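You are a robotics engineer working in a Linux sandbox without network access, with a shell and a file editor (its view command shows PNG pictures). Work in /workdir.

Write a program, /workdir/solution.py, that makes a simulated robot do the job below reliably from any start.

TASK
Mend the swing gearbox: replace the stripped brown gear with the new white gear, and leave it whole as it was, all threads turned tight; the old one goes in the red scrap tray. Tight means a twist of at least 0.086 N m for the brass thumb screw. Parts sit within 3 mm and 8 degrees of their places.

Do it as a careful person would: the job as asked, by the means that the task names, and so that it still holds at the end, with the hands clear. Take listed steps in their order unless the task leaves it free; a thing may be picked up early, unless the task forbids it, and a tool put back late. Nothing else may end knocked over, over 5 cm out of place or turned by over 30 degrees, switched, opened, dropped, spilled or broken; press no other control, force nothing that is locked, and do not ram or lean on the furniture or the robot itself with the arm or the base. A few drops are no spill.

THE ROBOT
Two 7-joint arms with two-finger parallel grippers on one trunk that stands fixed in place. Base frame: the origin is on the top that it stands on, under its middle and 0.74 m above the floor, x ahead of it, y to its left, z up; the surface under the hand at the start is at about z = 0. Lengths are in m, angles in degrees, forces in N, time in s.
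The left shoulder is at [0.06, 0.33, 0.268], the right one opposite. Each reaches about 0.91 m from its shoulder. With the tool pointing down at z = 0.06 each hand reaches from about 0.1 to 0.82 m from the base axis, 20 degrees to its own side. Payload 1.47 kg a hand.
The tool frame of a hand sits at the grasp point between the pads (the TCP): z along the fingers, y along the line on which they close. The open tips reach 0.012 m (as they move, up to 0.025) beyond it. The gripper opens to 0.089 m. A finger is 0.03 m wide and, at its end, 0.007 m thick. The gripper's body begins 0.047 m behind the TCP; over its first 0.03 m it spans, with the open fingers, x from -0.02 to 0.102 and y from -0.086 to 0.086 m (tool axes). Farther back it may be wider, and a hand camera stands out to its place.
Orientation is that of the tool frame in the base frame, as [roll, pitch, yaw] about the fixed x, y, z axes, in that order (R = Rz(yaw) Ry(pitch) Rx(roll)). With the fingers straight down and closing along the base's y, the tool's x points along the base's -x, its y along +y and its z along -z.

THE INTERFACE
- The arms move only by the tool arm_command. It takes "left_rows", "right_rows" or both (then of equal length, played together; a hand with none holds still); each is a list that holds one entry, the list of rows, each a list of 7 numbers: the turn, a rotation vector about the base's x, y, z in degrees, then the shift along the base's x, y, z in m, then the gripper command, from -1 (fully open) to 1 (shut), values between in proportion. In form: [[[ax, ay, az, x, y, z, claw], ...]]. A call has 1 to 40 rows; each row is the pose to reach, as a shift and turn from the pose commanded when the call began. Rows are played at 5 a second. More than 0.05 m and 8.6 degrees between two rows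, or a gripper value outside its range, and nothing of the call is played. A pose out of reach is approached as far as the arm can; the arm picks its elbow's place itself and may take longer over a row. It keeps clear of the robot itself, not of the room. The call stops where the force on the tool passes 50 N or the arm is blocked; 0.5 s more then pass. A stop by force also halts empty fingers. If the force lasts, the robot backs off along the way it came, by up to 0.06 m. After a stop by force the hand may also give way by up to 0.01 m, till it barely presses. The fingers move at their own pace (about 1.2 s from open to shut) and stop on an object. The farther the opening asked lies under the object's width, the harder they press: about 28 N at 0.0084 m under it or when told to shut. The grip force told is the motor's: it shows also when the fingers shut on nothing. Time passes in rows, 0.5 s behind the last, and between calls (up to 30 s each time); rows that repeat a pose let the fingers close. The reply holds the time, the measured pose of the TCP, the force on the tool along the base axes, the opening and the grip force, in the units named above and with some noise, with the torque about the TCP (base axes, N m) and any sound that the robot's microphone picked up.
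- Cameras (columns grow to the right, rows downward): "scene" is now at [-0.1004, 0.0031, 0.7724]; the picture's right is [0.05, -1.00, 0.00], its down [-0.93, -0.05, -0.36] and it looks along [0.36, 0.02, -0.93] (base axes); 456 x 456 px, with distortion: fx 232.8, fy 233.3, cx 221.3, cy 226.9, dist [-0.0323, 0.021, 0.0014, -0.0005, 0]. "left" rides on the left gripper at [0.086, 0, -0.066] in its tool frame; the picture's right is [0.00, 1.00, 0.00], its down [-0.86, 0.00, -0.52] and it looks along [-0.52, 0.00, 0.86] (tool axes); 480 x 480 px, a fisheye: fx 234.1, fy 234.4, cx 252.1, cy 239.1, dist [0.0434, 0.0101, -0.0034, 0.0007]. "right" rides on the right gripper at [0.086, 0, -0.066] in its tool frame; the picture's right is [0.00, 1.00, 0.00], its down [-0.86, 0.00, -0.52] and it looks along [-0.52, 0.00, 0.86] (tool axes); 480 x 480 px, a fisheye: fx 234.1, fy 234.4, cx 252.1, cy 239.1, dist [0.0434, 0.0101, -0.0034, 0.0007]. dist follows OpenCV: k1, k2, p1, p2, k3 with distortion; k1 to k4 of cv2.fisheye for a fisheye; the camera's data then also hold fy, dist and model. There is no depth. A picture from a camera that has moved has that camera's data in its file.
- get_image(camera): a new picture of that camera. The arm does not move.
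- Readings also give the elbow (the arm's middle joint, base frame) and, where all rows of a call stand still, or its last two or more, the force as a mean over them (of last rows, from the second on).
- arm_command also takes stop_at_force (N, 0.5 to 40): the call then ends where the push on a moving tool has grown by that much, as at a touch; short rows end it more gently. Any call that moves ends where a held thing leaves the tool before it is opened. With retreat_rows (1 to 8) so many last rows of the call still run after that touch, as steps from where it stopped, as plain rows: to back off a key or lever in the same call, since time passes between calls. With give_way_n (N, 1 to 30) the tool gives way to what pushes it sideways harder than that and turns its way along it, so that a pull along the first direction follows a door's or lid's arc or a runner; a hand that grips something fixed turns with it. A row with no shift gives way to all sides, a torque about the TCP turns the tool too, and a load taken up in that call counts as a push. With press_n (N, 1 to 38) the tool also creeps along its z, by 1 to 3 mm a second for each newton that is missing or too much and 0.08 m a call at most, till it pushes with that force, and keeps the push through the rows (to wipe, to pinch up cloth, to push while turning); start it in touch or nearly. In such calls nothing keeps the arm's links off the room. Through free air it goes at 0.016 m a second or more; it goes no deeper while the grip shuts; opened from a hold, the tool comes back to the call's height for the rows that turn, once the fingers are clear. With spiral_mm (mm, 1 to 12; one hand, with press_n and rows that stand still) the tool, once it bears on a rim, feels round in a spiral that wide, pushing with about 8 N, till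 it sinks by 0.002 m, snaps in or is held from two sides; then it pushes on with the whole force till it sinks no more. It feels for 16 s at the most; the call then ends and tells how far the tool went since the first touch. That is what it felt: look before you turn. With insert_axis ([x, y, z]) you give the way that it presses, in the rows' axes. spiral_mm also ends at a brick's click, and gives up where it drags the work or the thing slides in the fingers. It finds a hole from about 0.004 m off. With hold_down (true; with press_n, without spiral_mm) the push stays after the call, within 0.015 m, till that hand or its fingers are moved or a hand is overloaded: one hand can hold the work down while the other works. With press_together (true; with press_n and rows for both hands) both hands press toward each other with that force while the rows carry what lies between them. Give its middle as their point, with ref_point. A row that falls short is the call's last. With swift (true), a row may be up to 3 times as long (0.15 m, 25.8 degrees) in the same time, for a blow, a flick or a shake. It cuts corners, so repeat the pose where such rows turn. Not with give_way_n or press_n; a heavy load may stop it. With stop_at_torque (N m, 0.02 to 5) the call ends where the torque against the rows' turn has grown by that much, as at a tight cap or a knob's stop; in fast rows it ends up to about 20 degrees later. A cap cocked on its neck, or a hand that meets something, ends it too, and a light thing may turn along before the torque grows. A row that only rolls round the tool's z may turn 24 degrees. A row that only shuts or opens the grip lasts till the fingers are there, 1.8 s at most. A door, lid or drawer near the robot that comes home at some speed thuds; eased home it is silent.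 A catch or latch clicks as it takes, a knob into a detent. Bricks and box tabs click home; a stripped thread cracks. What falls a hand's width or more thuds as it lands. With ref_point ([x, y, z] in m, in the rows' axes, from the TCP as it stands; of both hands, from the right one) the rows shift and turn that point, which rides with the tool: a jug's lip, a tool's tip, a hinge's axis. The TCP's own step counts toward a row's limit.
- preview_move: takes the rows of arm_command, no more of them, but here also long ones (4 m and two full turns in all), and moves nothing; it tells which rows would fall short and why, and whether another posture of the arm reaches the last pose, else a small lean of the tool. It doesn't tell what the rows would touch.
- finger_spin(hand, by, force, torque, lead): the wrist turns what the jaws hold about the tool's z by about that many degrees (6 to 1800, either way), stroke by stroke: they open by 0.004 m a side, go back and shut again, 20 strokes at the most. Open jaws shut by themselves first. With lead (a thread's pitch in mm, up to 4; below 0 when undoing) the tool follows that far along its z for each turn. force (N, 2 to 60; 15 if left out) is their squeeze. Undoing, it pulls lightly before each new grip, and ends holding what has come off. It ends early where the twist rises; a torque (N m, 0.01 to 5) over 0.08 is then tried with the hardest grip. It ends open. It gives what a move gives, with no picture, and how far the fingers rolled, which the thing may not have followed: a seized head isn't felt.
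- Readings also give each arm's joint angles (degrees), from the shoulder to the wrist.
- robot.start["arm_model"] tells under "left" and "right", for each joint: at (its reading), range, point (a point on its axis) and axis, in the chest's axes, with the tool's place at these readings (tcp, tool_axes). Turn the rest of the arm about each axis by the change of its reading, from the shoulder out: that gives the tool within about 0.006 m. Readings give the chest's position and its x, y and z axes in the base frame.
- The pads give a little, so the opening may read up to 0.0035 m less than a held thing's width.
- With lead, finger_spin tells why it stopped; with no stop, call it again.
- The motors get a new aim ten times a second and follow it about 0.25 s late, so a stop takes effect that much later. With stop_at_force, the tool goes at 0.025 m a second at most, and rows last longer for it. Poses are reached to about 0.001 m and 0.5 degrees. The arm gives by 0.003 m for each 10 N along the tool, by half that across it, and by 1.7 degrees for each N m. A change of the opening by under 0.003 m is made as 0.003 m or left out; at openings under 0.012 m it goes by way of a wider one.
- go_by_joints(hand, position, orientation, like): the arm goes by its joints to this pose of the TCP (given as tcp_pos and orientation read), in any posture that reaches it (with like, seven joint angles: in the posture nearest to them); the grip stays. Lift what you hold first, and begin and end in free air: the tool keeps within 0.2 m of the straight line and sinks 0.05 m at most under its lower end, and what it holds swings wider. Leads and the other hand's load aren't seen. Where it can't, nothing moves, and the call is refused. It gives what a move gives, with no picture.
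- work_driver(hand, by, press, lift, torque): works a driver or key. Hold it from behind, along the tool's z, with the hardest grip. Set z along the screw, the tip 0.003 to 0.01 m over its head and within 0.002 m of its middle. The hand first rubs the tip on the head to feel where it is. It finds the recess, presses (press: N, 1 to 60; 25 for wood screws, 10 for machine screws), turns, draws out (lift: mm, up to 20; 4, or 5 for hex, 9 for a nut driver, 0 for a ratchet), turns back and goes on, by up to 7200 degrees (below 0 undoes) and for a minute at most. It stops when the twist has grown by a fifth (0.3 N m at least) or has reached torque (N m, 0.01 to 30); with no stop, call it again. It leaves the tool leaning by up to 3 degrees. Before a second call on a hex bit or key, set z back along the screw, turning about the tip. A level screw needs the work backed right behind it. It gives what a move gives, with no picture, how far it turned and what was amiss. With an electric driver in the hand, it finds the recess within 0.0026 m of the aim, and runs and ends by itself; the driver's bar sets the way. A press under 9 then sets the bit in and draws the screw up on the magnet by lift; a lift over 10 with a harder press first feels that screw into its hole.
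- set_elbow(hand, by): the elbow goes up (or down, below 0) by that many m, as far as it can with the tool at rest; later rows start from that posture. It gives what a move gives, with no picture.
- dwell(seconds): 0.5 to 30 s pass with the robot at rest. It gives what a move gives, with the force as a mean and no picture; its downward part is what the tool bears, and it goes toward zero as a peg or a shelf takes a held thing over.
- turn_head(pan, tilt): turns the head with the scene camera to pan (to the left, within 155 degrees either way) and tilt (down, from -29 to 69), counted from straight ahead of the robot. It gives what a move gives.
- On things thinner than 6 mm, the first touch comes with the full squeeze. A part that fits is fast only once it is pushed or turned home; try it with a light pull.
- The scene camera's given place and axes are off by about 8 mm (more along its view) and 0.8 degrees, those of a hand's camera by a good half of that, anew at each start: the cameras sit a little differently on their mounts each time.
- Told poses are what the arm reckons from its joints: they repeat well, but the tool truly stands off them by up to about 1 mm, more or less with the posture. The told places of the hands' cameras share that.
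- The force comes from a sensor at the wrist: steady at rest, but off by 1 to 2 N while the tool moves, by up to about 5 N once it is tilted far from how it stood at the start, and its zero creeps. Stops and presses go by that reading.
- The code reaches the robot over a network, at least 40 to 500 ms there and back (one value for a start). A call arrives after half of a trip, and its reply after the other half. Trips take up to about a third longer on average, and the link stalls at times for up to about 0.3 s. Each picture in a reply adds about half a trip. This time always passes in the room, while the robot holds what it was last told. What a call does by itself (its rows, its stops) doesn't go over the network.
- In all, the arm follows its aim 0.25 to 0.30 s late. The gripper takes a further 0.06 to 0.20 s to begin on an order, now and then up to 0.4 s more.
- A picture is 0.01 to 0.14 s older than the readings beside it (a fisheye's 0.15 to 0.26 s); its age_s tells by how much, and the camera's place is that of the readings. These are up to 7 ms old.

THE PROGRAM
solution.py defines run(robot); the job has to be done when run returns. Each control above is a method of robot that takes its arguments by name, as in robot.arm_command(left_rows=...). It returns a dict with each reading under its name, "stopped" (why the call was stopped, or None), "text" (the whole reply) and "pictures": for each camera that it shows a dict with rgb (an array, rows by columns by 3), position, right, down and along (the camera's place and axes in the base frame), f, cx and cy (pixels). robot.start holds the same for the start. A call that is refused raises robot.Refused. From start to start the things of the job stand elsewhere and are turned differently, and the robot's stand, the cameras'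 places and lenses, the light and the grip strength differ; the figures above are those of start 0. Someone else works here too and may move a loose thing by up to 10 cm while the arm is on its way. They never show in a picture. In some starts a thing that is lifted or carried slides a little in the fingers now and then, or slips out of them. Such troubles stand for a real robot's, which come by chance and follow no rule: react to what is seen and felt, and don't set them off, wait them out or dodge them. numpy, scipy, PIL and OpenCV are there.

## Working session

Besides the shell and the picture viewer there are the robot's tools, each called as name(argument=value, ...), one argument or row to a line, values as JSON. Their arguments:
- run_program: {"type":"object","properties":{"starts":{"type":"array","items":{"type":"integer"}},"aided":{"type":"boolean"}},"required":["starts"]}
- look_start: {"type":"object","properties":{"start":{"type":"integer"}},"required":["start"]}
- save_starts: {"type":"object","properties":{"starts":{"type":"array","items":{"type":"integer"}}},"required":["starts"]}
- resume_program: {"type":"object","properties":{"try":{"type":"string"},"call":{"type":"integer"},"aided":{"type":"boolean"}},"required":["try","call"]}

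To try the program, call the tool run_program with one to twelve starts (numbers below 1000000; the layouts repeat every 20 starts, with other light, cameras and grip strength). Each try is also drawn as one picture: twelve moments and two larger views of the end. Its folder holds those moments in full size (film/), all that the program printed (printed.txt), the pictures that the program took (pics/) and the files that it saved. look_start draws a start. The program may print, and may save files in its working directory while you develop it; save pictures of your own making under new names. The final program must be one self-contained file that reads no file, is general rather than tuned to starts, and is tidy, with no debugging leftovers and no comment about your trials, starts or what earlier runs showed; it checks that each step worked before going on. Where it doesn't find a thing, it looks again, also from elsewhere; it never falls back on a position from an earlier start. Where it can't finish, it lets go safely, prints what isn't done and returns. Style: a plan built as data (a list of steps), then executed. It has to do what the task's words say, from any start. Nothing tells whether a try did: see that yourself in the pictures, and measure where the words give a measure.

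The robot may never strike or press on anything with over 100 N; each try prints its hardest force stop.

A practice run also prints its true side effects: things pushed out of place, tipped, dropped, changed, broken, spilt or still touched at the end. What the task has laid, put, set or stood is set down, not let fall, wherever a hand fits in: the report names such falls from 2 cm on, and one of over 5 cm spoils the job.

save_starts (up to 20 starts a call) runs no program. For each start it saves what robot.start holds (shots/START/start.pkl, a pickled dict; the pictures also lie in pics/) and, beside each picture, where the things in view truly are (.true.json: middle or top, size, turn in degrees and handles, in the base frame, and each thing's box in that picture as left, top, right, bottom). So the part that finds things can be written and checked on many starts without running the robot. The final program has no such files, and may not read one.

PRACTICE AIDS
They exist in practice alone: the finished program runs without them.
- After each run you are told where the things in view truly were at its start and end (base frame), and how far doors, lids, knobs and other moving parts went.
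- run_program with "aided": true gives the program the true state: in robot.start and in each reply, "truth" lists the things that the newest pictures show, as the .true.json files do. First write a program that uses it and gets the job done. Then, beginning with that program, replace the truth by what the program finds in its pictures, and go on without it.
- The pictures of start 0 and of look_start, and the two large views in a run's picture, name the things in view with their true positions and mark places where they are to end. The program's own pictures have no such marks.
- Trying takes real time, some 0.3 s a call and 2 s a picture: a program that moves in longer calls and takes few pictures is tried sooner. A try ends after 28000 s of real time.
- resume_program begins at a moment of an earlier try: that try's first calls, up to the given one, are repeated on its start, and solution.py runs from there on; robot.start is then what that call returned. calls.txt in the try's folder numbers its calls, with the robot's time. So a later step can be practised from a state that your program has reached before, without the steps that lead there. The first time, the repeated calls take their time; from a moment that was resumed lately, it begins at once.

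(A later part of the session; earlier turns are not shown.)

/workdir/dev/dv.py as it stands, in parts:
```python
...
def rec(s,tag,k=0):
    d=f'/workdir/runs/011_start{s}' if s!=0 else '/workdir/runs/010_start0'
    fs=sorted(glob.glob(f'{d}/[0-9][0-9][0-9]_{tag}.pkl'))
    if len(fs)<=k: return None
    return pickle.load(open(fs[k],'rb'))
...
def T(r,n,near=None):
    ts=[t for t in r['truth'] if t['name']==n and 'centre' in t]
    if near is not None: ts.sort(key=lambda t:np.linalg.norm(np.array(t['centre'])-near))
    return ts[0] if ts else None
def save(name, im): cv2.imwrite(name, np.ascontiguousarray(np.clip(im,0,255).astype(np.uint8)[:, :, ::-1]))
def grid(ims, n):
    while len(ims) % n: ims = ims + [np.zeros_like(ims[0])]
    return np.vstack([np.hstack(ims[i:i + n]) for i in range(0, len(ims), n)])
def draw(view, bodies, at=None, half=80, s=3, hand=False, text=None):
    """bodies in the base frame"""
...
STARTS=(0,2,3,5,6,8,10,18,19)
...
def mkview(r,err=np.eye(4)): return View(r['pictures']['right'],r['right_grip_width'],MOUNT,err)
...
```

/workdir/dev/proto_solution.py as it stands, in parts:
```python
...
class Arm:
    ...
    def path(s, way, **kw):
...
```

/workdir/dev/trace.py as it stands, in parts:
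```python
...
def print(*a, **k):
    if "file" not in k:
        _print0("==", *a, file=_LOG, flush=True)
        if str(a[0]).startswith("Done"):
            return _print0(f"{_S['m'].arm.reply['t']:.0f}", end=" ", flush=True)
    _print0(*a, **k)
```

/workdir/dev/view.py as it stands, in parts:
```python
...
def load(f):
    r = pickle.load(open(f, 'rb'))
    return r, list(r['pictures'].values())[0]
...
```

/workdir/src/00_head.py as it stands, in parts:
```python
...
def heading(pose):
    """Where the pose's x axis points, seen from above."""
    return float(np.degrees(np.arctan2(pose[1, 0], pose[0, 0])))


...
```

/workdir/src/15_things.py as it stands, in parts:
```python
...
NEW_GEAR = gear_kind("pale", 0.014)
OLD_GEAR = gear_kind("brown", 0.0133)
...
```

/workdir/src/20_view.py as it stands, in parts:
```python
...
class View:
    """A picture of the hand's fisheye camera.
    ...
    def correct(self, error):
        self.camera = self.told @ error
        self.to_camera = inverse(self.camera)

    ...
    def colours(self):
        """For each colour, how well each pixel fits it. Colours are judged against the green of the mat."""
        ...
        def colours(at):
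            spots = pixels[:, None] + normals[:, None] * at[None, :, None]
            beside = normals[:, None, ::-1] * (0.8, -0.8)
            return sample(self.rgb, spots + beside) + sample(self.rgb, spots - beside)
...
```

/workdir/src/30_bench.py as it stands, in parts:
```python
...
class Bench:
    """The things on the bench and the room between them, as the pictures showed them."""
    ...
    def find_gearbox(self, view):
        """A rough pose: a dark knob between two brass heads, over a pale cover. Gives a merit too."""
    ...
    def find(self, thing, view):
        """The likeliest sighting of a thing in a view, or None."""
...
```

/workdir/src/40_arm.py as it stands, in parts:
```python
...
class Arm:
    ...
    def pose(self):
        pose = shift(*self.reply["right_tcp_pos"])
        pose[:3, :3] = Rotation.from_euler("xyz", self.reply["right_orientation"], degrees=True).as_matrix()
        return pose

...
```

```bash
cd /workdir; grep -v "^   \[" runs/012_start0/trace.txt | cut -c1-220 | head -230; ls runs/012_start0 | head -20
```

```text
  find_gearbox (0.4s) (0.55, ([322.0, -118.0], 0))
  find_gearbox (0.4s) (0.68, ([320.0, -108.0], 0))
  find_gearbox (0.5s) (0.62, ([318.0, -96.0], 0))
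  measure_gearbox (1.0s) (6, 0.23, [317.9, -112.7], -0.78, [-10.1, 1.6, -2.8], 'ERR [-5.1, 7.3, 0.0] true yaw -90.0 tilt 0')
  find_gearbox (0.3s) (0.55, ([322.0, -118.0], 0))
  find_gearbox (0.2s) (0.68, ([320.0, -108.0], 0))
  find_gearbox (0.3s) (0.62, ([318.0, -96.0], 0))
  find_gearbox (0.4s) (0.58, ([320.0, -112.0], 174))
  find_gearbox (0.4s) (0.73, ([320.0, -122.0], 0))
  find_gearbox (0.3s) (0.0, ([36.0, -324.0], 48))
  measure_gearbox (1.0s) (6, 0.75, [323.1, -119.1], -0.18, [0.8, 3.0, -5.4], 'ERR [0.1, 0.9, 0.0] true yaw -90.0 tilt 0')
  find screw block loose merit 1.70 at [367.4, -353.9, 0.0] lean 0 heading 89.7 ERR [-0.6, 1.1, 0.0] true yaw -90.0 tilt 0
  find screw block loose merit 1.67 at [367.0, -351.6, 0.0] lean 0 heading -90.1 ERR [-1.0, 3.4, 0.0] true yaw -90.0 tilt 0
  find screw block None
  find screw block loose merit 1.67 at [366.5, -351.9, 0.0] lean 0 heading 90.1 ERR [-1.5, 3.1, 0.0] true yaw -90.0 tilt 0
  find screw block loose merit 1.80 at [366.5, -355.7, 0.0] lean 0 heading 89.6 ERR [-1.5, -0.7, 0.0] true yaw -90.0 tilt 0
  find screw block loose merit 1.70 at [368.4, -355.1, 0.0] lean 0 heading 89.8 ERR [0.4, -0.1, 0.0] true yaw -90.0 tilt 0
  find screw block loose merit 1.87 at [367.8, -353.9, 0.0] lean 0 heading -90.2 ERR [-0.2, 1.1, 0.0] true yaw -90.0 tilt 0
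  find screw block loose merit 1.69 at [367.0, -354.6, 0.0] lean 0 heading -90.0 ERR [-1.0, 0.4, 0.0] true yaw -90.0 tilt 0
  find screw block loose merit 1.73 at [367.3, -355.4, 0.0] lean 0 heading -90.2 ERR [-0.7, -0.4, 0.0] true yaw -90.0 tilt 0
  find screw block None
  find screw block loose merit 1.83 at [367.4, -354.3, 0.0] lean 0 heading -90.1 ERR [-0.6, 0.7, 0.0] true yaw -90.0 tilt 0
  find screw block loose merit 1.85 at [367.3, -355.2, 0.0] lean 0 heading -90.2 ERR [-0.7, -0.2, 0.0] true yaw -90.0 tilt 0
  find scrap tray None
  find scrap tray loose merit 1.54 at [303.3, 137.4, 0.0] lean 0 heading 90.0 ERR [0.3, 2.4, 0.0] true yaw -90.0 tilt 0
  find scrap tray loose merit 1.38 at [304.7, 135.8, 0.0] lean 0 heading 89.0 ERR [1.7, 0.8, 0.0] true yaw -90.0 tilt 0
  find scrap tray loose merit 1.41 at [300.5, 138.9, 0.0] lean 0 heading 90.3 ERR [-2.5, 3.9, 0.0] true yaw -90.0 tilt 0
  find scrap tray loose merit 1.50 at [305.6, 135.3, 0.0] lean 0 heading -90.8 ERR [2.6, 0.3, 0.0] true yaw -90.0 tilt 0
  find scrap tray None
  find scrap tray None
  find scrap tray None
  find scrap tray None
  find scrap tray None
  find scrap tray None
  find scrap tray None
  find white gear loose merit 1.52 at [213.4, -66.4, 0.0] lean 0 heading 0.0 ERR [0.4, 1.6, 0.0] true yaw -113.0 tilt 0
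  find white gear loose merit 1.59 at [212.9, -65.2, 0.0] lean 0 heading 0.0 ERR [-0.1, 2.8, 0.0] true yaw -113.0 tilt 0
  find white gear loose merit 1.54 at [212.1, -64.7, 0.0] lean 0 heading 0.0 ERR [-0.9, 3.3, 0.0] true yaw -113.0 tilt 0
  find white gear loose merit 1.56 at [212.2, -66.2, 0.0] lean 0 heading 0.0 ERR [-0.8, 1.8, 0.0] true yaw -113.0 tilt 0
  find white gear loose merit 1.48 at [212.4, -67.1, 0.0] lean 0 heading 0.0 ERR [-0.6, 0.9, 0.0] true yaw -113.0 tilt 0
  find white gear loose merit 1.19 at [339.9, -183.9, 26.0] lean 180 heading 180.0 ERR [126.9, -115.9, 0.0] true yaw -113.0 tilt 0
  find white gear loose merit 1.42 at [208.4, -66.0, 0.0] lean 0 heading 0.0 ERR [-4.6, 2.0, 0.0] true yaw -113.0 tilt 0
  find white gear loose merit 1.68 at [213.1, -66.7, 0.0] lean 0 heading 0.0 ERR [0.1, 1.3, 0.0] true yaw -113.0 tilt 0
  find white gear loose merit 1.73 at [213.4, -67.0, 0.0] lean 0 heading 0.0 ERR [0.4, 1.0, 0.0] true yaw -113.0 tilt 0
  find white gear loose merit 1.47 at [212.8, -66.4, 0.0] lean 0 heading 0.0 ERR [-0.2, 1.6, 0.0] true yaw -113.0 tilt 0
  find white gear loose merit 1.43 at [212.8, -66.3, 0.0] lean 0 heading 0.0 ERR [-0.2, 1.7, 0.0] true yaw -113.0 tilt 0
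  find white gear loose merit 1.60 at [213.5, -67.1, 0.0] lean 0 heading 0.0 ERR [0.5, 0.9, 0.0] true yaw -113.0 tilt 0
== Done: find the gearbox, the screw block, the tray and the white gear.
  choose_grip (0.2s) ('knob', [323.1, -119.1, 122.3], [-90.2, 0.0], 0.0198, 'mat')
  find knob seat merit 2.08 at [323.2, -119.1, 95.0] lean 0 heading -0.2 ERR [0.2, 0.9, 0.0] true yaw -90.0 tilt 0
  choose_grip (0.1s) ('knob', [323.2, -119.1, 122.3], [-90.2, 0.0], 0.0198, 'mat')
  memorise (0.0s) ('knob', [0.2, 0.0, 27.2], 'seems', [-0.5, 0.6], -0.2, 'ERR [-0.6, 0.8, -0.3] true yaw -90.0 tilt 0')
  choose_place (0.2s) ('mat', ([323.9, -229.9, 26.0], [-225.2, 0.0]))
  update (0.4s) ('knob', [0.2, 0.0, 27.2], 'lean', 0.2, -135.1, 'ERR [0.3, 0.2, -0.7] true yaw 135.0 tilt 0')
  choose_place (0.1s) ('mat', ([323.9, -229.9, 26.0], [-225.2, 0.0]))
  sink (0.0s) (np.True_, [0.6, 0.1, 1.0])
  find knob loose merit 1.74 at [323.9, -230.1, 0.0] lean 0 heading 0.0 ERR [-0.1, -0.1, 0.0] true yaw 135.0 tilt 0
== Done: pull the knob off.
  choose_grip (0.1s) ('near screw', [283.1, -119.0, 108.8], [-90.2, 0.0], 0.018, 'block')
  find near screw seat merit 2.09 at [283.2, -119.0, 67.0] lean 0 heading -0.2 ERR [0.2, 1.0, 0.0] true yaw -90.0 tilt 0
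  choose_grip (0.0s) ('near screw', [283.2, -119.0, 108.8], [-90.2, 0.0], 0.018, 'block')
  stroke (0.0s) (np.float64(-115.18477487034721), np.float64(-65.18477487034721))
  memorise (0.0s) ('near screw', [1.0, -0.0, 41.8], 'seems', [-2.5, 0.4], -0.3, 'ERR [-0.8, 2.5, 0.1] true yaw -127.0 tilt 3')
  find screw block loose merit 1.96 at [368.1, -354.2, 0.0] lean 0 heading 89.8 ERR [0.1, 0.8, 0.0] true yaw -90.0 tilt 0
  choose_place (0.0s) ('block', ([368.1, -333.2, 51.8], [-90.2, 0.0]))
  update (0.4s) ('near screw', [1.0, -0.0, 41.8], 'lean', 0.0, -25.1, 'ERR [-1.0, 2.6, 0.3] true yaw -152.0 tilt 2')
  follow (0.0s) ('screw block', True, [368.1, -354.7], -90.1, 'ERR [0.1, 0.3, 0.0] true yaw -90.0 tilt 0')
  choose_place (0.0s) ('block', ([368.2, -333.6, 51.8], [-90.2, -0.0]))
  sink (0.0s) (np.True_, [-0.5, 0.1, 0.2])
  find near screw block merit 2.02 at [368.3, -334.2, 10.0] lean 0 heading -90.1 ERR [0.3, 0.8, 0.0] true yaw -151.0 tilt 0
== Done: take the near screw out.
  choose_grip (0.1s) ('far screw', [363.1, -119.3, 108.8], [-90.2, 0.0], 0.018, 'block')
  find far screw seat merit 2.03 at [363.1, -119.2, 67.0] lean 0 heading -0.2 ERR [0.1, 0.8, 0.0] true yaw -90.0 tilt 0
  choose_grip (0.0s) ('far screw', [363.1, -119.2, 108.8], [-90.2, 0.0], 0.018, 'block')
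  stroke (0.0s) (np.float64(-110.18477487034721), np.float64(-65.18477487034721))
  memorise (0.0s) ('far screw', [2.2, 0.0, 41.7], 'seems', [-2.2, -0.0], -0.5, 'ERR [-2.0, 2.6, -0.4] true yaw 150.0 tilt 0')
  find screw block loose merit 1.86 at [367.9, -354.9, 0.0] lean 0 heading -89.8 ERR [-0.1, 1.1, 0.0] true yaw -90.0 tilt 0
  choose_place (0.0s) ('block', ([368.0, -379.2, 51.7], [-90.2, 0.0]))
  update (0.4s) ('far screw', [2.2, 0.0, 40.6], 'lean', 0.3, -25.3, 'ERR [-0.8, 3.2, 0.9] true yaw 125.0 tilt 0')
  follow (0.0s) ('screw block', True, [367.7, -355.2], -89.8, 'ERR [-0.3, 0.8, 0.0] true yaw -90.0 tilt 0')
  choose_place (0.0s) ('block', ([367.7, -379.4, 50.6], [-90.2, 0.0]))
  sink (0.0s) (np.True_, [-1.5, 2.5, 1.0])
  find far screw block merit 2.01 at [366.4, -376.8, 10.0] lean 0 heading -89.8 ERR [0.4, 1.2, 0.0] true yaw 125.0 tilt 0
== Done: take the far screw out.
  choose_grip (0.1s) ('cover', [323.1, -119.1, 102.0], [-90.2, 0.0], 0.0235, 'mat')
  find cover seat merit 1.96 at [322.8, -119.0, 72.0] lean 0 heading -0.2 ERR [-0.3, 0.7, -0.5] true yaw -90.0 tilt 0
  choose_grip (0.1s) ('cover', [322.8, -119.0, 102.0], [-90.2, 0.0], 0.0235, 'mat')
  memorise (0.0s) ('cover', [-0.7, 0.0, 29.9], 'seems', [-1.2, 0.2], -0.2, 'ERR [-0.2, 0.8, -0.8] true yaw -90.0 tilt 0')
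  choose_place (0.1s) ('mat', ([166.0, 46.7, 29.9], [-90.3, 0.0]))
  update (0.6s) ('cover', [-0.7, 0.0, 29.9], 'lean', 0.3, -0.2, 'ERR [-0.4, 0.8, -0.1] true yaw -90.0 tilt 0')
  choose_place (0.1s) ('mat', ([166.0, 46.7, 29.9], [-90.3, -0.0]))
  sink (0.0s) (np.True_, [0.2, 0.4, 0.1])
  find cover loose merit 1.55 at [166.2, 46.0, 0.0] lean 0 heading 0.1 ERR [-0.8, -0.3, -0.5] true yaw -90.0 tilt 0
== Done: lift the cover off.
  choose_grip (0.1s) ('brown gear', [323.1, -119.1, 97.8], [-90.2, 0.0], 0.0133, 'tray')
  find brown gear seat merit 1.81 at [323.2, -119.1, 56.0] lean 0 heading -0.2 ERR [0.2, 0.9, 0.0] true yaw -90.0 tilt 0
  choose_grip (0.0s) ('brown gear', [323.2, -119.1, 97.8], [-90.2, 0.0], 0.0133, 'tray')
  memorise (0.0s) ('brown gear', [-0.1, 0.0, 41.6], 'seems', [-0.1, -0.0], -0.3, 'ERR [-0.3, 1.3, -0.3] true yaw -90.0 tilt 0')
  find scrap tray loose merit 1.76 at [302.7, 136.1, 0.0] lean 0 heading 89.9 ERR [-0.3, 1.1, 0.0] true yaw -90.0 tilt 0
  choose_place (0.0s) ('tray', ([302.7, 136.2, 45.4], [-90.2, 0.0]))
  update (0.5s) ('brown gear', [-0.1, 0.0, 40.0], 'lean', 0.1, -0.2, 'ERR [0.0, 1.0, 1.6] true yaw -90.0 tilt 0')
  follow (0.0s) ('scrap tray', True, [303.2, 135.5], 89.8, 'ERR [0.2, 0.5, 0.0] true yaw -90.0 tilt 0')
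  choose_place (0.0s) ('tray', ([303.2, 135.6, 43.8], [-90.2, -0.0]))
  sink (0.0s) (np.True_, [0.3, 0.1, 1.8])
  find brown gear loose merit 1.42 at [303.0, 135.4, 4.0] lean 0 heading 0.0 ERR [-1.0, 0.4, -0.0] true yaw -90.0 tilt 0
== Done: put the brown gear in the scrap tray.
  choose_grip (0.1s) ('white gear', [213.4, -67.0, 41.8], [-90.2, 0.0], 0.014, 'seat')
  find white gear loose merit 1.57 at [212.9, -67.2, 0.0] lean 0 heading 0.0 ERR [-0.1, 0.8, 0.0] true yaw -113.0 tilt 0
  choose_grip (0.0s) ('white gear', [212.9, -67.2, 41.8], [-90.2, 0.0], 0.014, 'seat')
  memorise (0.0s) ('white gear', [-0.0, 0.0, 42.9], 'seems', [-1.6, 0.2], 0.0, 'ERR [-0.8, 1.3, -0.4] true yaw -113.0 tilt 0')
  choose_place (0.0s) ('seat', ([323.1, -119.1, 98.9], [-90.2, 0.0]))
  update (0.4s) ('white gear', [-0.0, 0.0, 42.9], 'lean', 0.1, 0.1, 'ERR [-0.4, 0.9, -0.4] true yaw -113.0 tilt 1')
  choose_place (0.0s) ('seat', ([323.1, -119.1, 98.9], [-90.2, 0.0]))
  sink (0.0s) (np.True_, [-0.1, -0.2, -0.2])
  find white gear seat merit 1.99 at [323.4, -119.1, 56.0] lean 0 heading -0.2 ERR [0.4, 0.9, 0.0] true yaw -113.0 tilt 0
== Done: fit the white gear.
  choose_grip (0.1s) ('cover', [166.2, 46.0, 30.0], [-89.9, 0.0], 0.0235, 'seat')
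  find cover loose merit 1.55 at [166.2, 45.6, 0.0] lean 0 heading -0.0 ERR [-0.8, -0.7, -0.5] true yaw -90.0 tilt 0
  choose_grip (0.0s) ('cover', [166.2, 45.6, 30.0], [-90.0, 0.0], 0.0235, 'seat')
  memorise (0.0s) ('cover', [0.1, 0.0, 30.4], 'seems', [-0.7, 0.2], -0.1, 'ERR [-1.1, -0.4, -0.8] true yaw -90.0 tilt 0')
  choose_place (0.1s) ('seat', ([323.1, -119.3, 102.4], [-90.3, 0.0]))
  update (0.6s) ('cover', [0.1, 0.0, 30.4], 'lean', 0.1, -0.4, 'ERR [-1.2, 0.6, -0.4] true yaw -90.0 tilt 0')
  choose_place (0.0s) ('seat', ([323.1, -119.3, 102.4], [-89.9, -0.0]))
  sink (0.0s) (np.True_, [0.3, -0.7, 1.1])
  find cover seat merit 2.04 at [323.0, -119.1, 72.0] lean 0 heading -1.1 ERR [-0.2, 0.6, -0.5] true yaw -91.0 tilt 0
== Done: put the cover on.
  find cover seat merit 2.03 at [322.8, -118.9, 70.9] lean 0 heading -0.8 ERR [-0.4, 0.8, -1.6] true yaw -91.0 tilt 0
  choose_grip (0.1s) ('far screw', [366.4, -376.8, 51.8], [-90.2, 0.0], 0.018, 'seat')
  find far screw block merit 2.06 at [366.9, -377.0, 10.0] lean 0 heading -89.8 ERR [0.9, 1.0, 0.0] true yaw 125.0 tilt 0
  choose_grip (0.0s) ('far screw', [366.9, -377.0, 51.8], [-90.2, 0.0], 0.018, 'seat')
  memorise (0.0s) ('far screw', [0.1, 0.0, 41.8], 'seems', [-1.3, 0.3], -90.1, 'ERR [-0.7, 1.4, 0.0] true yaw 125.0 tilt 1')
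  choose_place (0.1s) ('seat', ([363.1, -119.4, 113.3], [-90.2, 0.0]))
  update (0.4s) ('far screw', [0.1, 0.0, 41.8], 'lean', 0.1, -89.7, 'ERR [-0.8, 0.8, -0.0] true yaw 125.0 tilt 1')
  choose_place (0.0s) ('seat', ([363.1, -119.4, 113.3], [-90.2, 0.0]))
  sink (0.0s) (np.True_, [-0.3, 0.2, 0.4])
  find far screw seat merit 1.88 at [363.3, -119.3, 71.5] lean 0 heading -0.2 ERR [0.3, 0.7, 0.5] true yaw 125.0 tilt 0
== Done: put the far screw in.
  stroke (0.0s) (np.float64(-115.18477487034721), np.float64(-65.18477487034721))
== Done: start the far screw's thread.
  choose_grip (0.1s) ('near screw', [367.7, -334.8, 51.8], [-90.2, 0.0], 0.018, 'seat')
  find near screw block merit 1.99 at [367.7, -333.7, 10.0] lean 0 heading -89.8 ERR [0.7, 0.3, 0.0] true yaw -152.0 tilt 0
  choose_grip (0.0s) ('near screw', [367.7, -333.7, 51.8], [-90.2, 0.0], 0.018, 'seat')
  memorise (0.0s) ('near screw', [-0.7, 0.0, 41.8], 'seems', [-0.9, 0.5], -89.8, 'ERR [-0.6, 0.5, -0.2] true yaw -152.0 tilt 0')
  choose_place (0.1s) ('seat', ([283.1, -118.2, 113.3], [-90.2, 0.0]))
  update (0.4s) ('near screw', [-0.7, 0.0, 41.8], 'lean', 0.3, -89.8, 'ERR [-0.2, 1.1, 0.1] true yaw -152.0 tilt 1')
  choose_place (0.0s) ('seat', ([283.1, -118.2, 113.3], [-90.2, 0.0]))
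  sink (0.0s) (np.True_, [-0.2, -0.6, 0.7])
  find near screw seat merit 1.81 at [283.2, -119.0, 71.5] lean 0 heading -0.2 ERR [0.2, 1.0, 0.5] true yaw -149.0 tilt 0
== Done: put the near screw in.
  stroke (0.0s) (np.float64(-115.18477487034721), np.float64(-65.18477487034721))
== Done: start the near screw's thread.
  stroke (0.0s) (np.float64(-115.18477487034721), np.float64(-65.18477487034721))
  find near screw seat merit 1.98 at [282.9, -119.0, 67.0] lean 0 heading -0.2 ERR [-0.1, 1.0, 0.0] true yaw -25.0 tilt 0
== Done: tighten the near screw.
  stroke (0.0s) (np.float64(-115.18477487034721), np.float64(-65.18477487034721))
  find far screw seat merit 1.96 at [363.0, -119.3, 67.0] lean 0 heading -0.2 ERR [-0.0, 0.7, 0.0] true yaw -106.0 tilt 0
== Done: tighten the far screw.
  choose_grip (0.1s) ('knob', [323.9, -230.1, 27.3], [-240.2, 0.0], 0.0198, 'seat')
  find knob loose merit 1.73 at [323.8, -229.6, 0.0] lean 0 heading 0.0 ERR [-0.2, 0.4, 0.0] true yaw 135.0 tilt 0
  choose_grip (0.1s) ('knob', [323.8, -229.6, 27.3], [-240.2, 0.0], 0.0198, 'seat')
  memorise (0.0s) ('knob', [-0.1, 0.0, 28.2], 'seems', [0.4, 0.4], -0.0, 'ERR [-0.8, 1.4, -0.0] true yaw 135.0 tilt 0')
  choose_place (0.1s) ('seat', ([323.1, -119.0, 124.6], [-90.2, 0.0]))
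  update (0.4s) ('knob', [-0.1, 0.0, 28.2], 'lean', 0.5, 149.9, 'ERR [-0.5, -0.1, 0.0] true yaw -75.0 tilt 0')
  choose_place (0.0s) ('seat', ([323.1, -119.0, 124.6], [-90.2, -0.0]))
  sink (0.0s) (np.True_, [-0.1, -0.8, -0.2])
  find knob seat merit 2.14 at [322.9, -119.2, 96.4] lean 0 heading -0.2 ERR [-0.1, 0.8, 0.4] true yaw -75.0 tilt 0
== Done: put the knob on.
== Done: press the knob home.
  find knob seat merit 2.11 at [323.2, -119.2, 96.1] lean 0 heading -0.2 ERR [0.2, 0.8, 1.1] true yaw -75.0 tilt 0
  find near screw seat merit 1.93 at [283.1, -119.0, 67.0] lean 0 heading -0.2 ERR [0.1, 1.0, 0.0] true yaw -25.0 tilt 0
  find far screw seat merit 2.04 at [363.1, -119.3, 67.0] lean 0 heading -0.2 ERR [0.1, 0.7, 0.0] true yaw -106.0 tilt 0
  find cover seat merit 1.92 at [322.8, -119.0, 72.0] lean 0 heading -1.4 ERR [-0.5, 0.7, -0.5] true yaw -91.0 tilt 0
  find brown gear loose merit 1.18 at [303.5, 135.3, 4.0] lean 0 heading 0.0 ERR [-0.5, 0.3, -0.0] true yaw -90.0 tilt 0
== Done: check the work.
calls.txt
film
film.png
pics
printed.txt
solution.py
trace.txt
v0004.pkl
v0006.pkl
v0008.pkl
v0011.pkl
v0013.pkl
v0015.pkl
v0017.pkl
v0019.pkl
v0021.pkl
v0025.pkl
v0027.pkl
v0029.pkl
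v0032.pkl
```

```bash
cd /workdir; cat dev/proto_solution.py | head -330; ls; ls shots | head -30
```

```text
import numpy as np, cv2, pickle, time
from scipy.spatial.transform import Rotation as Rot

DOWN = Rot.from_euler('xyz', [180, 0, 180], degrees=True)
def ori(yaw=0, pitch=0, roll=0):
    return Rot.from_euler('z', yaw, degrees=True) * Rot.from_euler('y', -pitch, degrees=True) * Rot.from_euler('x', roll, degrees=True) * DOWN
def claw(w):
    return float(np.clip(1 - 2 * w / 0.089, -1, 1))
SHOTS = []
class Arm:
    def __init__(s, robot, side):
        s.r, s.side = robot, side
        s.last = robot.start
        s.sync(); s.aim, s.aimR = s.p, s.R
        s.c = claw(s.width)
    @property
    def pos(s): return np.array(s.last[s.side + '_tcp_pos'])
    @property
    def rot(s): return Rot.from_euler('xyz', s.last[s.side + '_orientation'], degrees=True)
    @property
    def width(s): return s.last[s.side + '_grip_width']
    @property
    def force(s): return np.array(s.last[s.side + '_wrist_force'])
    @property
    def torque(s): return np.array(s.last[s.side + '_wrist_torque'])
    def sync(s):
        s.p, s.R = s.pos, s.rot
    def show(s, tag=''):
        l = s.last
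        extra = [x[:110] for x in l['text'].split('\n') if not x.startswith(('stops so far', 'left_', 'right_', 'chest', 'head', 't:', 'right joints', 'left joints'))]
        print(tag, 't', l['t'], 'cmd', np.round(s.p, 4), 'pos', s.pos, l[s.side + '_orientation'], 'F', s.force, 'T', s.torque, 'w', s.width, 'gf', l[s.side + '_gripper_force'], extra, flush=True)
    def go(s, p=None, R=None, w=None, step=0.03, astep=8, hold=0, tag=None, **kw):
        p = s.aim if p is None else np.array(p, float)
        R = s.aimR if R is None else R
        if w is not None: s.c = claw(w)
        d = p - s.p; rv = (R * s.R.inv()).as_rotvec(degrees=True)
        n = max(1, int(np.ceil(max(np.linalg.norm(d) / step, np.linalg.norm(rv) / astep))))
        fr = [(i + 1) / n for i in range(n)] + [1.0] * hold
        done = 0
        while fr:
            part, fr = fr[:40], fr[40:]
            rows = [[*(rv * (f - done)), *(d * (f - done)), s.c] for f in part]
            rows = [[float(x) for x in r] for r in rows]
            s.last = s.r.arm_command(**{s.side + '_rows': [rows]}, **kw)
            done = part[-1]
            if s.last['stopped']: break
        if s.last['stopped'] or 'press_n' in kw or 'give_way_n' in kw: s.sync()
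        else:
            s.p, s.R = p, R
            if np.linalg.norm(s.force) < 2.5:
                s.p = p + 0.5 * (s.pos - p)
                s.R = Rot.from_rotvec(0.5 * (s.rot * R.inv()).as_rotvec()) * R
        s.aim, s.aimR = (s.pos if s.last['stopped'] or 'press_n' in kw else p), R
        if s.last['stopped'] and 'as was asked' not in s.last['stopped'] and tag is None: tag = 'STOP'
        if tag is not None: s.show(tag)
        return s.last
    def settle(s, p):
        for i in range(5):
            s.go(p, step=0.005)
            if np.linalg.norm((s.pos - p)[:2]) < 0.0003: break
    def path(s, way, **kw):
        rows = []
        for p, R, w in way:
            rows.append([float(x) for x in (*(R * s.R.inv()).as_rotvec(degrees=True), *(p - s.p), claw(w))])
        s.last = s.r.arm_command(**{s.side + '_rows': [rows]}, **kw)
        s.c = claw(way[-1][2])
        if s.last['stopped']: s.sync(); s.aim, s.aimR = s.p, s.R
        else: s.p, s.R = way[-1][:2]; s.aim, s.aimR = s.p, s.R
        return s.last
    def by(s, d, **kw): return s.go(s.aim + np.array(d), **kw)
    def call(s, name, tag=None, **kw):
        s.last = getattr(s.r, name)(**kw); s.sync(); s.aim = s.p
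        if tag is not None: s.show(tag)
        return s.last
    def snap(s, name, cam=None):
        cam = cam or s.side
        r = s.r.get_image(camera=cam)
        pic = r['pictures'][cam]
        pickle.dump({**s.last, **r}, open(f'{name}.pkl', 'wb'))
        s.shot = r
        return pic
def truth(r, name):
    return [t for t in r.get('truth', []) if t['name'] == name and 'centre' in t]
CAMT = np.array([0.086, 0, -0.066]); CAMA = np.array([-0.517, 0, 0.856])
def look_pose(target, dist, R):
    cam = np.array(target) - dist * R.apply(CAMA)
    return cam - R.apply(CAMT)

def tell(r, *names):
    for t in r.get('truth', []):
        if 'centre' in t and (not names or any(n in t['name'] for n in names)): print('   TRUE', t['name'], t['centre'], t['size'], t['yaw'], t['tilt'], t['foot_top_z'])
TIP = 0.0253
class Lost(Exception): pass
def run(robot):
    try: job(robot)
    except Lost as e: print('LOST', e)
def job(robot):
    L, A = Arm(robot, 'left'), Arm(robot, 'right')
    L.go([0.22, 0.50, 0.35])
    A.call('go_by_joints', hand='right', position=[0.30, -0.2, 0.27], orientation=[180, 0, 90], like=[28, -40, 0, 145, 0, 70, -60]); A.aimR = ori(-90)
    n = [0]
    def snap(name):
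        n[0] += 1; A.snap(f'{n[0]:03d}_{name}'); return A.shot
    def find(name, near=None):
        ts = truth(A.shot, name)
        if near is not None: ts.sort(key=lambda t: np.linalg.norm(np.array(t['centre']) - near))
        return ts[0] if ts else None
    snap('survey')
    G = np.array(find('black swing knob')['centre']) * [1, 1, 0]
    Z = lambda z: np.array([0, 0, z])
    W = ori(-90)
    def inhand(name, tag):
        snap(tag); t = find(name, A.pos)
        print('  INHAND', tag, 't', A.last['t'], None if t is None else (np.round((np.array(t['centre']) - A.pos) * 1000, 1).tolist(), t['yaw'], t['tilt']), 'w', A.width, 'gf', A.last['right_gripper_force'])
        if A.width < 0.005:
            A.go([*A.aim[:2], 0.2], w=0.08); snap('lost'); tell(A.shot, name)
            raise Lost(f'{name} at {tag}')
    def carry(to, z, name, tag, R=W):
        A.go([*A.aim[:2], max(z, A.aim[2])]); A.go([*to[:2], z], R); inhand(name, tag)
    def touch(depth, tag, f=2.5):
        A.by([0, 0, -depth], step=0.001, stop_at_force=f, tag=tag)
    for j, (yaw, f) in enumerate(((-90, 0), (-90, 0.06), (-135, 0.02), (-45, 0.02), (0, 0), (0, 0.05))):
        R = ori(yaw); A.go(G + Z(0.147) - R.apply([f, 0, 0]), R, hold=1); snap(f'cal{j}')
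    # knob
    A.go(G + Z(0.16), W, w=0.034); A.settle(G + Z(0.145)); A.go(G + Z(0.0965 + TIP), step=0.005); A.settle(A.aim); snap('knob_pre')
    A.go(w=0, hold=1, tag='knob grip'); inhand('black swing knob', 'knob_grip')
    for i in range(8):
        A.by([0, 0, 0.003], step=0.001, tag='pull')
        if A.force[2] > -2: break
    A.go(G + Z(0.15)); inhand('black swing knob', 'knob_up')
    wg = np.array(find('white gear')['centre']) if find('white gear') else np.array(truth(robot.start, 'white gear')[0]['centre'])
    spots = [G + [dx, dy, 0] for dx, dy in ((0.06, -0.145), (-0.04, -0.15), (-0.03, -0.22), (-0.12, -0.03), (-0.11, 0.06))]
    spots = [s for s in spots if np.linalg.norm((s - wg)[:2]) > 0.075 and np.linalg.norm(s[:2] - [0.06, -0.33]) > 0.21]
    cspot, kspot = spots[0], spots[1]
    carry(kspot, 0.15, 'black swing knob', 'knob_carried'); A.go(kspot + Z(0.035)); touch(0.02, 'knob down'); A.go(w=0.034, hold=1); A.by(Z(0.04)); snap('knob_set')
    A.go([*A.aim[:2], 0.15])
    az = np.degrees(np.arctan2(G[1] + 0.33, G[0] + 0.04 - 0.06))
    lo, hi = -130, az - 25
    holes = {}
    def arc(p0, p1, a0, a1, w, step=22):
        k = int(np.ceil(abs(a1 - a0) / step))
        return [(p0 + (p1 - p0) * (i + 1) / k, ori(a0 + (a1 - a0) * (i + 1) / k), w) for i in range(k)]
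    for sgn in (-1, 1):
        S = G + [0.04 * sgn, 0, 0]
        A.go(S + Z(0.15), W, w=0.028); A.go(S + Z(0.0835 + TIP), step=0.005); A.settle(A.aim); snap('screw_pre')
        p = A.aim.copy(); yaw = -90; turned = 0
        f0 = A.force
        for stroke in range(22):
            q = p + Z(0.0008 * (hi - lo) / 360)
            way = [(A.aim, ori(yaw), 0.028)] + arc(A.aim, p, yaw, lo, 0.028) + [(p, ori(lo), 0.028), (p, ori(lo), 0.0)] + arc(p, q, lo, hi, 0.0) + [(q + Z(0.0015 if turned > 1600 else 0), ori(hi), 0.0)] * (3 if turned > 1600 else 1)
            A.path(way); yaw = hi; p = q; turned += hi - lo
            print('  stroke', stroke, 't', A.last['t'], turned, 'dz', round((A.pos[2] - p[2]) * 1000, 1), np.round((A.pos - p)[:2] * 1000, 1), np.round(A.force - f0, 1), A.torque, A.width, A.last['stopped'])
            if turned - (hi - lo) > 1600 and A.force[2] - f0[2] > -1.5: break
            A.aim = p
        A.by(Z(0.01), step=0.002, tag='screw out'); A.go(S + Z(0.15)); inhand('brass thumb screw', 'screw_up')
        b = np.array(find('screw block')['centre']) if find('screw block') else G + [0.045, -0.235, 0]
        H = b * [1, 1, 0] + [0, -0.022 * sgn, 0]
        carry(H, 0.15, 'brass thumb screw', 'screw_carried')
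        A.go(H + Z(0.08)); snap('block'); A.go(H + Z(0.066)); A.settle(A.aim); inhand('brass thumb screw', 'screw_over_block')
        touch(0.02, 'screw down')
        if A.pos[2] > 0.056: A.go(hold=2, press_n=8, spiral_mm=4, tag='spiral')
        holes[sgn] = A.pos
        A.go(w=0.03, hold=1); A.by(Z(0.03)); snap('screw_set'); tell(A.shot, 'thumb', 'block'); A.go([*A.aim[:2], 0.15])
    # cover
    A.go(G + Z(0.15), W, w=0.036); snap('cover_top'); A.go(G + Z(0.0762 + TIP), step=0.005); A.settle(A.aim); snap('cover_pre')
    A.go(w=0, hold=1, tag='cover grip'); inhand('cream gearbox cover', 'cover_grip')
    A.go(G + Z(0.145), step=0.005); inhand('cream gearbox cover', 'cover_up')
    carry(cspot, 0.145, 'cream gearbox cover', 'cover_carried'); A.go(cspot + Z(0.04)); touch(0.02, 'cover down'); A.go(w=0.036, hold=1); A.by(Z(0.04)); snap('cover_set')
    A.go([*A.aim[:2], 0.15])
    # old gear
    A.go(G + Z(0.15), W, w=0.024); snap('open_top'); A.go(G + Z(0.0725 + TIP), step=0.005); A.settle(A.aim); snap('brown_pre')
    A.go(w=0, hold=1, tag='brown grip'); inhand('stripped brown gear', 'brown_grip')
    A.by(Z(0.004), step=0.001, tag='lift'); A.by(Z(0.004), step=0.001, tag='lift')
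    A.go(G + Z(0.162), step=0.005); inhand('stripped brown gear', 'brown_up')
    T = np.array((find('red scrap tray') or truth(robot.start, 'red scrap tray')[0])['centre']) * [1, 1, 0]
    RT = W if T[0] > 0.25 else ori(-20)
    carry(T, 0.162, 'stripped brown gear', 'brown_carried', RT); A.go(T + Z(0.06)); touch(0.02, 'brown down'); A.go(w=0.026, hold=1); A.by(Z(0.04)); snap('brown_set')
    A.go([*A.aim[:2], 0.16]); A.go(G + Z(0.15), W); snap('empty'); A.go(G + Z(0.147) + [0, -0.05, 0]); snap('empty2')
    # new gear
    RW = W if wg[1] < G[1] - 0.2 or abs(wg[0] - G[0]) > 0.09 else ori(0 if wg[0] < G[0] else -150)
    A.go([*wg[:2], 0.16], RW, w=0.03); snap('white_far'); wg = np.array(find('white gear')['centre']) * [1, 1, 0]
    A.go(wg + Z(0.16)); A.go(wg + Z(0.08)); snap('white_near'); A.go(wg + Z(0.0165 + TIP), step=0.005); A.settle(A.aim); snap('white_pre')
    A.go(w=0, hold=1, tag='white grip'); inhand('white gear', 'white_grip')
    carry(G, 0.162, 'white gear', 'white_carried')
    A.go(G + Z(0.153)); A.settle(A.aim); inhand('white gear', 'white_over')
    touch(0.06, 'white down')
    if A.pos[2] > 0.13:
        A.go(hold=2, press_n=6, spiral_mm=4, tag='spiral'); touch(0.06, 'white down')
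    inhand('white gear', 'white_in'); A.go(w=0.024, hold=1); A.go(G + Z(0.15), step=0.01); snap('white_set'); tell(A.shot, 'gear')
    # cover back
    A.go(cspot + Z(0.15), W, w=0.04); snap('cover_far'); c = np.array(find('cream gearbox cover')['centre']) * [1, 1, 0] + [0, 0.013, 0]
    A.go(c + Z(0.07)); snap('cover_near'); A.go(c + Z(0.0042 + TIP), step=0.005); A.settle(A.aim); A.go(w=0, hold=1, tag='cover grip'); inhand('cream gearbox cover', 'cover_grip2')
    carry(G, 0.145, 'cream gearbox cover', 'cover_carried2'); A.settle(G + Z(0.14)); touch(0.045, 'cover down')
    if A.pos[2] > 0.105:
        A.go(hold=2, press_n=6, spiral_mm=4, tag='spiral'); touch(0.04, 'cover down')
    inhand('cream gearbox cover', 'cover_in'); A.go(w=0.036, hold=1); A.go(G + Z(0.15), step=0.01); snap('cover_on'); tell(A.shot, 'cover')
    for sgn in (1, -1):
        S = G + [0.04 * sgn, 0, 0]
        A.go([*holes[sgn][:2], 0.15], W, w=0.03); snap('screw_far'); H = np.array(find('brass thumb screw', holes[sgn])['centre']) * [1, 1, 0]
        A.go(H + Z(0.08)); snap('screw_near'); A.go(H + Z(0.0265 + TIP), step=0.005); A.settle(A.aim); A.go(w=0, hold=1, tag='screw grip'); inhand('brass thumb screw', 'screw_grip2')
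        A.by(Z(0.012), step=0.003)
        carry(S, 0.15, 'brass thumb screw', 'screw_carried2'); A.go(S + Z(0.122)); A.settle(A.aim); inhand('brass thumb screw', 'screw_over')
        touch(0.015, 'screw down')
        if A.pos[2] > 0.1155: A.go(hold=2, press_n=6, spiral_mm=3, tag='spiral')
        inhand('brass thumb screw', 'screw_in')
        p = np.array([*S[:2], A.pos[2]]); yaw = -90; turned = 0; f0 = A.force; t0 = A.torque; A.go(p, R=W)
        a0 = -90
        for stroke in range(24):
            q = p - Z(0.0008 * (a0 - lo) / 360)
            A.path(arc(p - Z(0.001), q - Z(0.001), a0, lo, 0.0, 10 if turned < 1500 else 5), stop_at_torque=0.08)
            yaw = (A.rot * DOWN.inv()).as_euler('zyx', degrees=True)[0]; turned += a0 - yaw
            print('  in', stroke, 't', A.last['t'], round(turned), 'z', A.pos[2], np.round((A.pos - p)[:2] * 1000, 1), np.round(A.force - f0, 1), A.torque, A.width, (A.last['stopped'] or '')[:90], A.last.get('heard'))
            if A.last['stopped']: break
            p = np.array([*p[:2], A.pos[2]])
            A.path([(p, ori(lo), 0.0), (p, ori(lo), 0.028)] + arc(p, p, lo, hi, 0.028) + [(p, ori(hi), 0.028), (p, ori(hi), 0.0)]); a0 = hi
        if sgn == 1:
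            for i in range(10):
                yaw -= 4; A.go(R=ori(yaw)); ts = [robot.dwell(seconds=0.5)['right_wrist_torque'][2] for k in range(2)] + [robot.dwell(seconds=2)['right_wrist_torque'][2]]
                print('    twist', round(yaw), A.last['right_orientation'], A.torque[2], ts, A.force, A.width, A.last.get('heard'))
            snap('tw'); tell(A.shot, 'thumb')
        else:
            snap('tw'); tell(A.shot, 'thumb')
            A.go(w=0.028, hold=1); A.go(R=ori(-40))
            for tq in (0.12, 0.2):
                A.call('finger_spin', tag='fspin', hand='right', by=90, force=60, torque=tq, lead=0.8); print(A.last['text'].split('head pan')[1]); snap('tw'); tell(A.shot, 'thumb')
        A.go(w=0.028, hold=1); A.go(S + Z(0.15), step=0.01); A.go(R=W); snap('screw_tight'); tell(A.shot, 'thumb', 'cover')
    A.go(kspot + Z(0.15), W, w=0.036); snap('knob_far'); c = np.array(find('black swing knob')['centre']) * [1, 1, 0]
    A.go(c + Z(0.07)); snap('knob_near'); A.go(c + Z(0.0015 + TIP), step=0.005); A.settle(A.aim); A.go(w=0, hold=1, tag='knob grip'); inhand('black swing knob', 'knob_grip2')
    carry(G, 0.15, 'black swing knob', 'knob_carried2'); A.settle(G + Z(0.138)); touch(0.02, 'knob down')
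    inhand('black swing knob', 'knob_touch')
    if A.pos[2] > 0.131: A.go(hold=2, press_n=10, spiral_mm=3, tag='spiral')
    f0 = A.force
    for i in range(14):
        f = A.force - f0
        A.by(np.array([f[0] * 0.00018, f[1] * 0.00018, -0.001]), step=0.002, hold=2, tag='push')
        if A.force[2] > 30: break
    A.go(A.pos, hold=2, tag='relax'); A.by(Z(0.002), hold=2, tag='pulltest'); A.by(Z(-0.002))
    inhand('black swing knob', 'knob_in'); A.go(A.pos); A.go(w=0.034, hold=1); A.go(G + Z(0.16), step=0.01); snap('done'); tell(A.shot, 'swing knob', 'thumb', 'cover', 'gear')
    A.go(G + Z(0.146), w=0, hold=1); touch(0.01, 'knob top'); A.go(hold=12, press_n=35, tag='press'); A.go(G + Z(0.146)); touch(0.01, 'knob top'); A.go(G + Z(0.18)); snap('done2'); tell(A.shot, 'swing knob')
dev
pics
runs
shots
solution.py
src
start0
v
0
1
10
11
12
13
14
15
16
17
18
19
2
3
4
5
6
7
8
9
```

```bash
cd /workdir; cat >> dev/dv.py <<'EOF'
def vload(run,n):
    r=pickle.load(open(f'/workdir/runs/{run}/v{n:04d}.pkl','rb'))
    return r,View(r['pictures']['right'],r['right_grip_width'],r['mount'],r['error'])
def vlist(run): return [int(os.path.basename(f)[1:5]) for f in sorted(glob.glob(f'/workdir/runs/{run}/v[0-9]*.pkl'))]
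def vbench(r):
    b=Bench(); b.gearbox=r['gearbox']
    for t,(n,p,nest) in zip(b.things,r['things']): t.pose,t.nest=p,nest
    return b
EOF
cat > dev/u1.py <<'EOF'
from dv import *
import time
print(vlist('012_start0'))
sets={'012a':[vload('012_start0',n)[1] for n in (11,13,15,17,19,21)]}
tr={'012a':np.array([.323,-.12])}
for s in STARTS:
    rs=[rec(s,f'cal{j}') for j in range(6)]
    sets[s]=[mkview(r) for r in rs]; tr[s]=np.array(T(rs[0],'black swing knob')['centre'][:2])
b=Bench()
for k,vs in sets.items():
    ss=[b.find_gearbox(v) for v in vs]
    print(k,[(round(s.merit,2),np.round((s.pose[:2,3]-tr[k])*1000).tolist(),round(heading(s.pose))) for s in ss if s.pose is not None])
EOF
cd dev; python3 u1.py
```

```text
[4, 6, 8, 11, 13, 15, 17, 19, 21, 25, 27, 29, 32, 34, 36, 38, 40, 42, 46, 51, 57, 64, 68, 171, 176, 180, 191, 195, 300, 305, 309, 323, 327, 336, 341, 348, 352, 357, 362, 366, 373, 378, 387, 391, 400, 404, 410, 415, 427, 429, 433, 438, 442, 452, 479, 488, 493, 501, 604, 683, 687, 696, 700, 710, 717, 718, 719, 720, 724]
012a [(0.64, [1.0, 6.0], 0), (0.62, [-1.0, 8.0], 0), (0.67, [-1.0, 2.0], 0), (0.65, [-5.0, 2.0], 0), (0.68, [-7.0, 2.0], 0), (0.67, [-3.0, 0.0], 0)]
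0 [(0.66, [-1.0, 6.0], 0), (0.64, [-1.0, 2.0], 0), (0.67, [3.0, 4.0], 0), (0.67, [-5.0, 2.0], 0), (0.68, [-5.0, 0.0], 0), (0.65, [-3.0, 0.0], 0)]
2 [(0.74, [3.0, 4.0], 0), (0.81, [3.0, 4.0], 0), (0.83, [5.0, 0.0], 0), (0.83, [-1.0, 4.0], 0), (0.85, [-3.0, 2.0], 0), (0.73, [-3.0, 2.0], 0)]
3 [(0.71, [3.0, 4.0], 0), (0.75, [3.0, 2.0], 0), (0.76, [5.0, 2.0], 0), (0.77, [1.0, 4.0], 0), (0.77, [-3.0, 4.0], 0), (0.71, [-1.0, 4.0], 0)]
5 [(0.72, [1.0, -0.0], 0), (0.08, [5.0, 2.0], -6), (0.77, [1.0, -0.0], 0), (0.77, [1.0, 2.0], 0), (0.82, [-1.0, 2.0], 0), (0.26, [3.0, 2.0], 0)]
6 [(0.66, [-5.0, 4.0], 0), (0.71, [-5.0, 0.0], 0), (0.73, [-1.0, 6.0], 0), (0.67, [-5.0, -2.0], 0), (0.68, [-5.0, -4.0], 0), (0.69, [-1.0, -4.0], 0)]
8 [(0.68, [1.0, 4.0], 3), (0.8, [1.0, 6.0], 0), (0.84, [5.0, 2.0], 0), (0.85, [-3.0, 4.0], 0), (0.85, [-3.0, 2.0], 0), (0.04, [-1.0, 2.0], 0)]
10 [(0.69, [-1.0, -2.0], 0), (0.81, [-1.0, -2.0], 0), (0.81, [-3.0, 0.0], 0), (0.79, [1.0, -4.0], 0), (0.83, [1.0, -2.0], 0), (0.72, [3.0, -2.0], 0)]
18 [(0.59, [-1.0, 6.0], 0), (0.59, [1.0, 2.0], 0), (0.61, [3.0, 4.0], 0), (0.56, [-3.0, 4.0], 0), (0.58, [-5.0, 0.0], 0), (0.53, [-1.0, 2.0], 0)]
19 [(0.72, [1.0, 2.0], 0), (0.76, [1.0, 0.0], 0), (0.77, [1.0, 0.0], 0), (0.78, [-1.0, 2.0], 0), (0.8, [-3.0, 0.0], 0), (0.15, [5.0, 0.0], 0)]
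```

```bash
cd /workdir/dev; cat > u2.py <<'EOF'
from dv import *
r,v=vload('012_start0',29); r2,_=vload('012_start0',46); v.correct(r2['error']); b=vbench(r2)
b.new_gear.pose=None
s=b.find(b.new_gear,v); print(s)
ims=[draw(v,[(NEW_GEAR.shape,s.pose)],s.pose[:3,3],half=60,s=4)]
for n in (366,724):
    r,v=vload('012_start0',n); b=vbench(r)
    s=b.find(b.old_gear,v); print(s.merit)
    im=draw(v,[(OLD_GEAR.shape,s.pose)],s.pose[:3,3],half=60,s=4); ims.append(im)
    c=v.colours['brown']; v.rgb=np.dstack([c*255]*3); ims.append(draw(v,[],s.pose[:3,3],half=60,s=4))
save('/workdir/v/u2.png',grid(ims,3))
EOF
python3 u2.py
```

```text
Sighting(merit=1.190940409898758, pose=array([[-1.00000000e+00,  0.00000000e+00,  1.22464680e-16,
         3.39901553e-01],
       [ 0.00000000e+00,  1.00000000e+00,  0.00000000e+00,
        -1.83855163e-01],
       [-1.22464680e-16,  0.00000000e+00, -1.00000000e+00,
         2.60000000e-02],
       [ 0.00000000e+00,  0.00000000e+00,  0.00000000e+00,
         1.00000000e+00]]), nest='loose')Traceback (most recent call last):
  File "/workdir/dev/u2.py", line 8, in <module>
    s=b.find(b.old_gear,v); print(s.merit)
                                  ^^^^^^^
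AttributeError: 'NoneType' object has no attribute 'merit'
```

View /workdir/v/u2.png

```text
The path /workdir/v/u2.png does not exist. Please provide a valid path.
```

```bash
cd /workdir/dev; sed -i 's/s=b.find(b.old_gear,v); print(s.merit)/b.old_gear.nest="loose"; s=b.find(b.old_gear,v); print(n,s and s.merit); s=s or Sighting(0,b.old_gear.pose)/; s/(366,724)/(373,724)/' u2.py; grep -n "look\|find brown" ../runs/012_start0/trace.txt | sed -n 38,52p | cut -c1-120; python3 u2.py
```

```text
429:  find brown gear seat merit 1.81 at [323.2, -119.1, 56.0] lean 0 heading -0.2 ERR [0.2, 0.9, 0.0] true yaw -90.0 ti
434:   [357] look
439:   [362] look
444:   [366] look
454:   [373] look
455:  find brown gear loose merit 1.42 at [303.0, 135.4, 4.0] lean 0 heading 0.0 ERR [-1.0, 0.4, -0.0] true yaw -90.0 ti
461:   [378] look
471:   [387] look
476:   [391] look
487:   [400] look
493:   [404] look
500:   [410] look
506:   [415] look
520:   [427] look
524:   [429] look
Sighting(merit=1.190940409898758, pose=array([[-1.00000000e+00,  0.00000000e+00,  1.22464680e-16,
         3.39901553e-01],
       [ 0.00000000e+00,  1.00000000e+00,  0.00000000e+00,
        -1.83855163e-01],
       [-1.22464680e-16,  0.00000000e+00, -1.00000000e+00,
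         2.60000000e-02],
       [ 0.00000000e+00,  0.00000000e+00,  0.00000000e+00,
         1.00000000e+00]]), nest='loose')
373 1.4152029620910132
724 1.178123078301233
```

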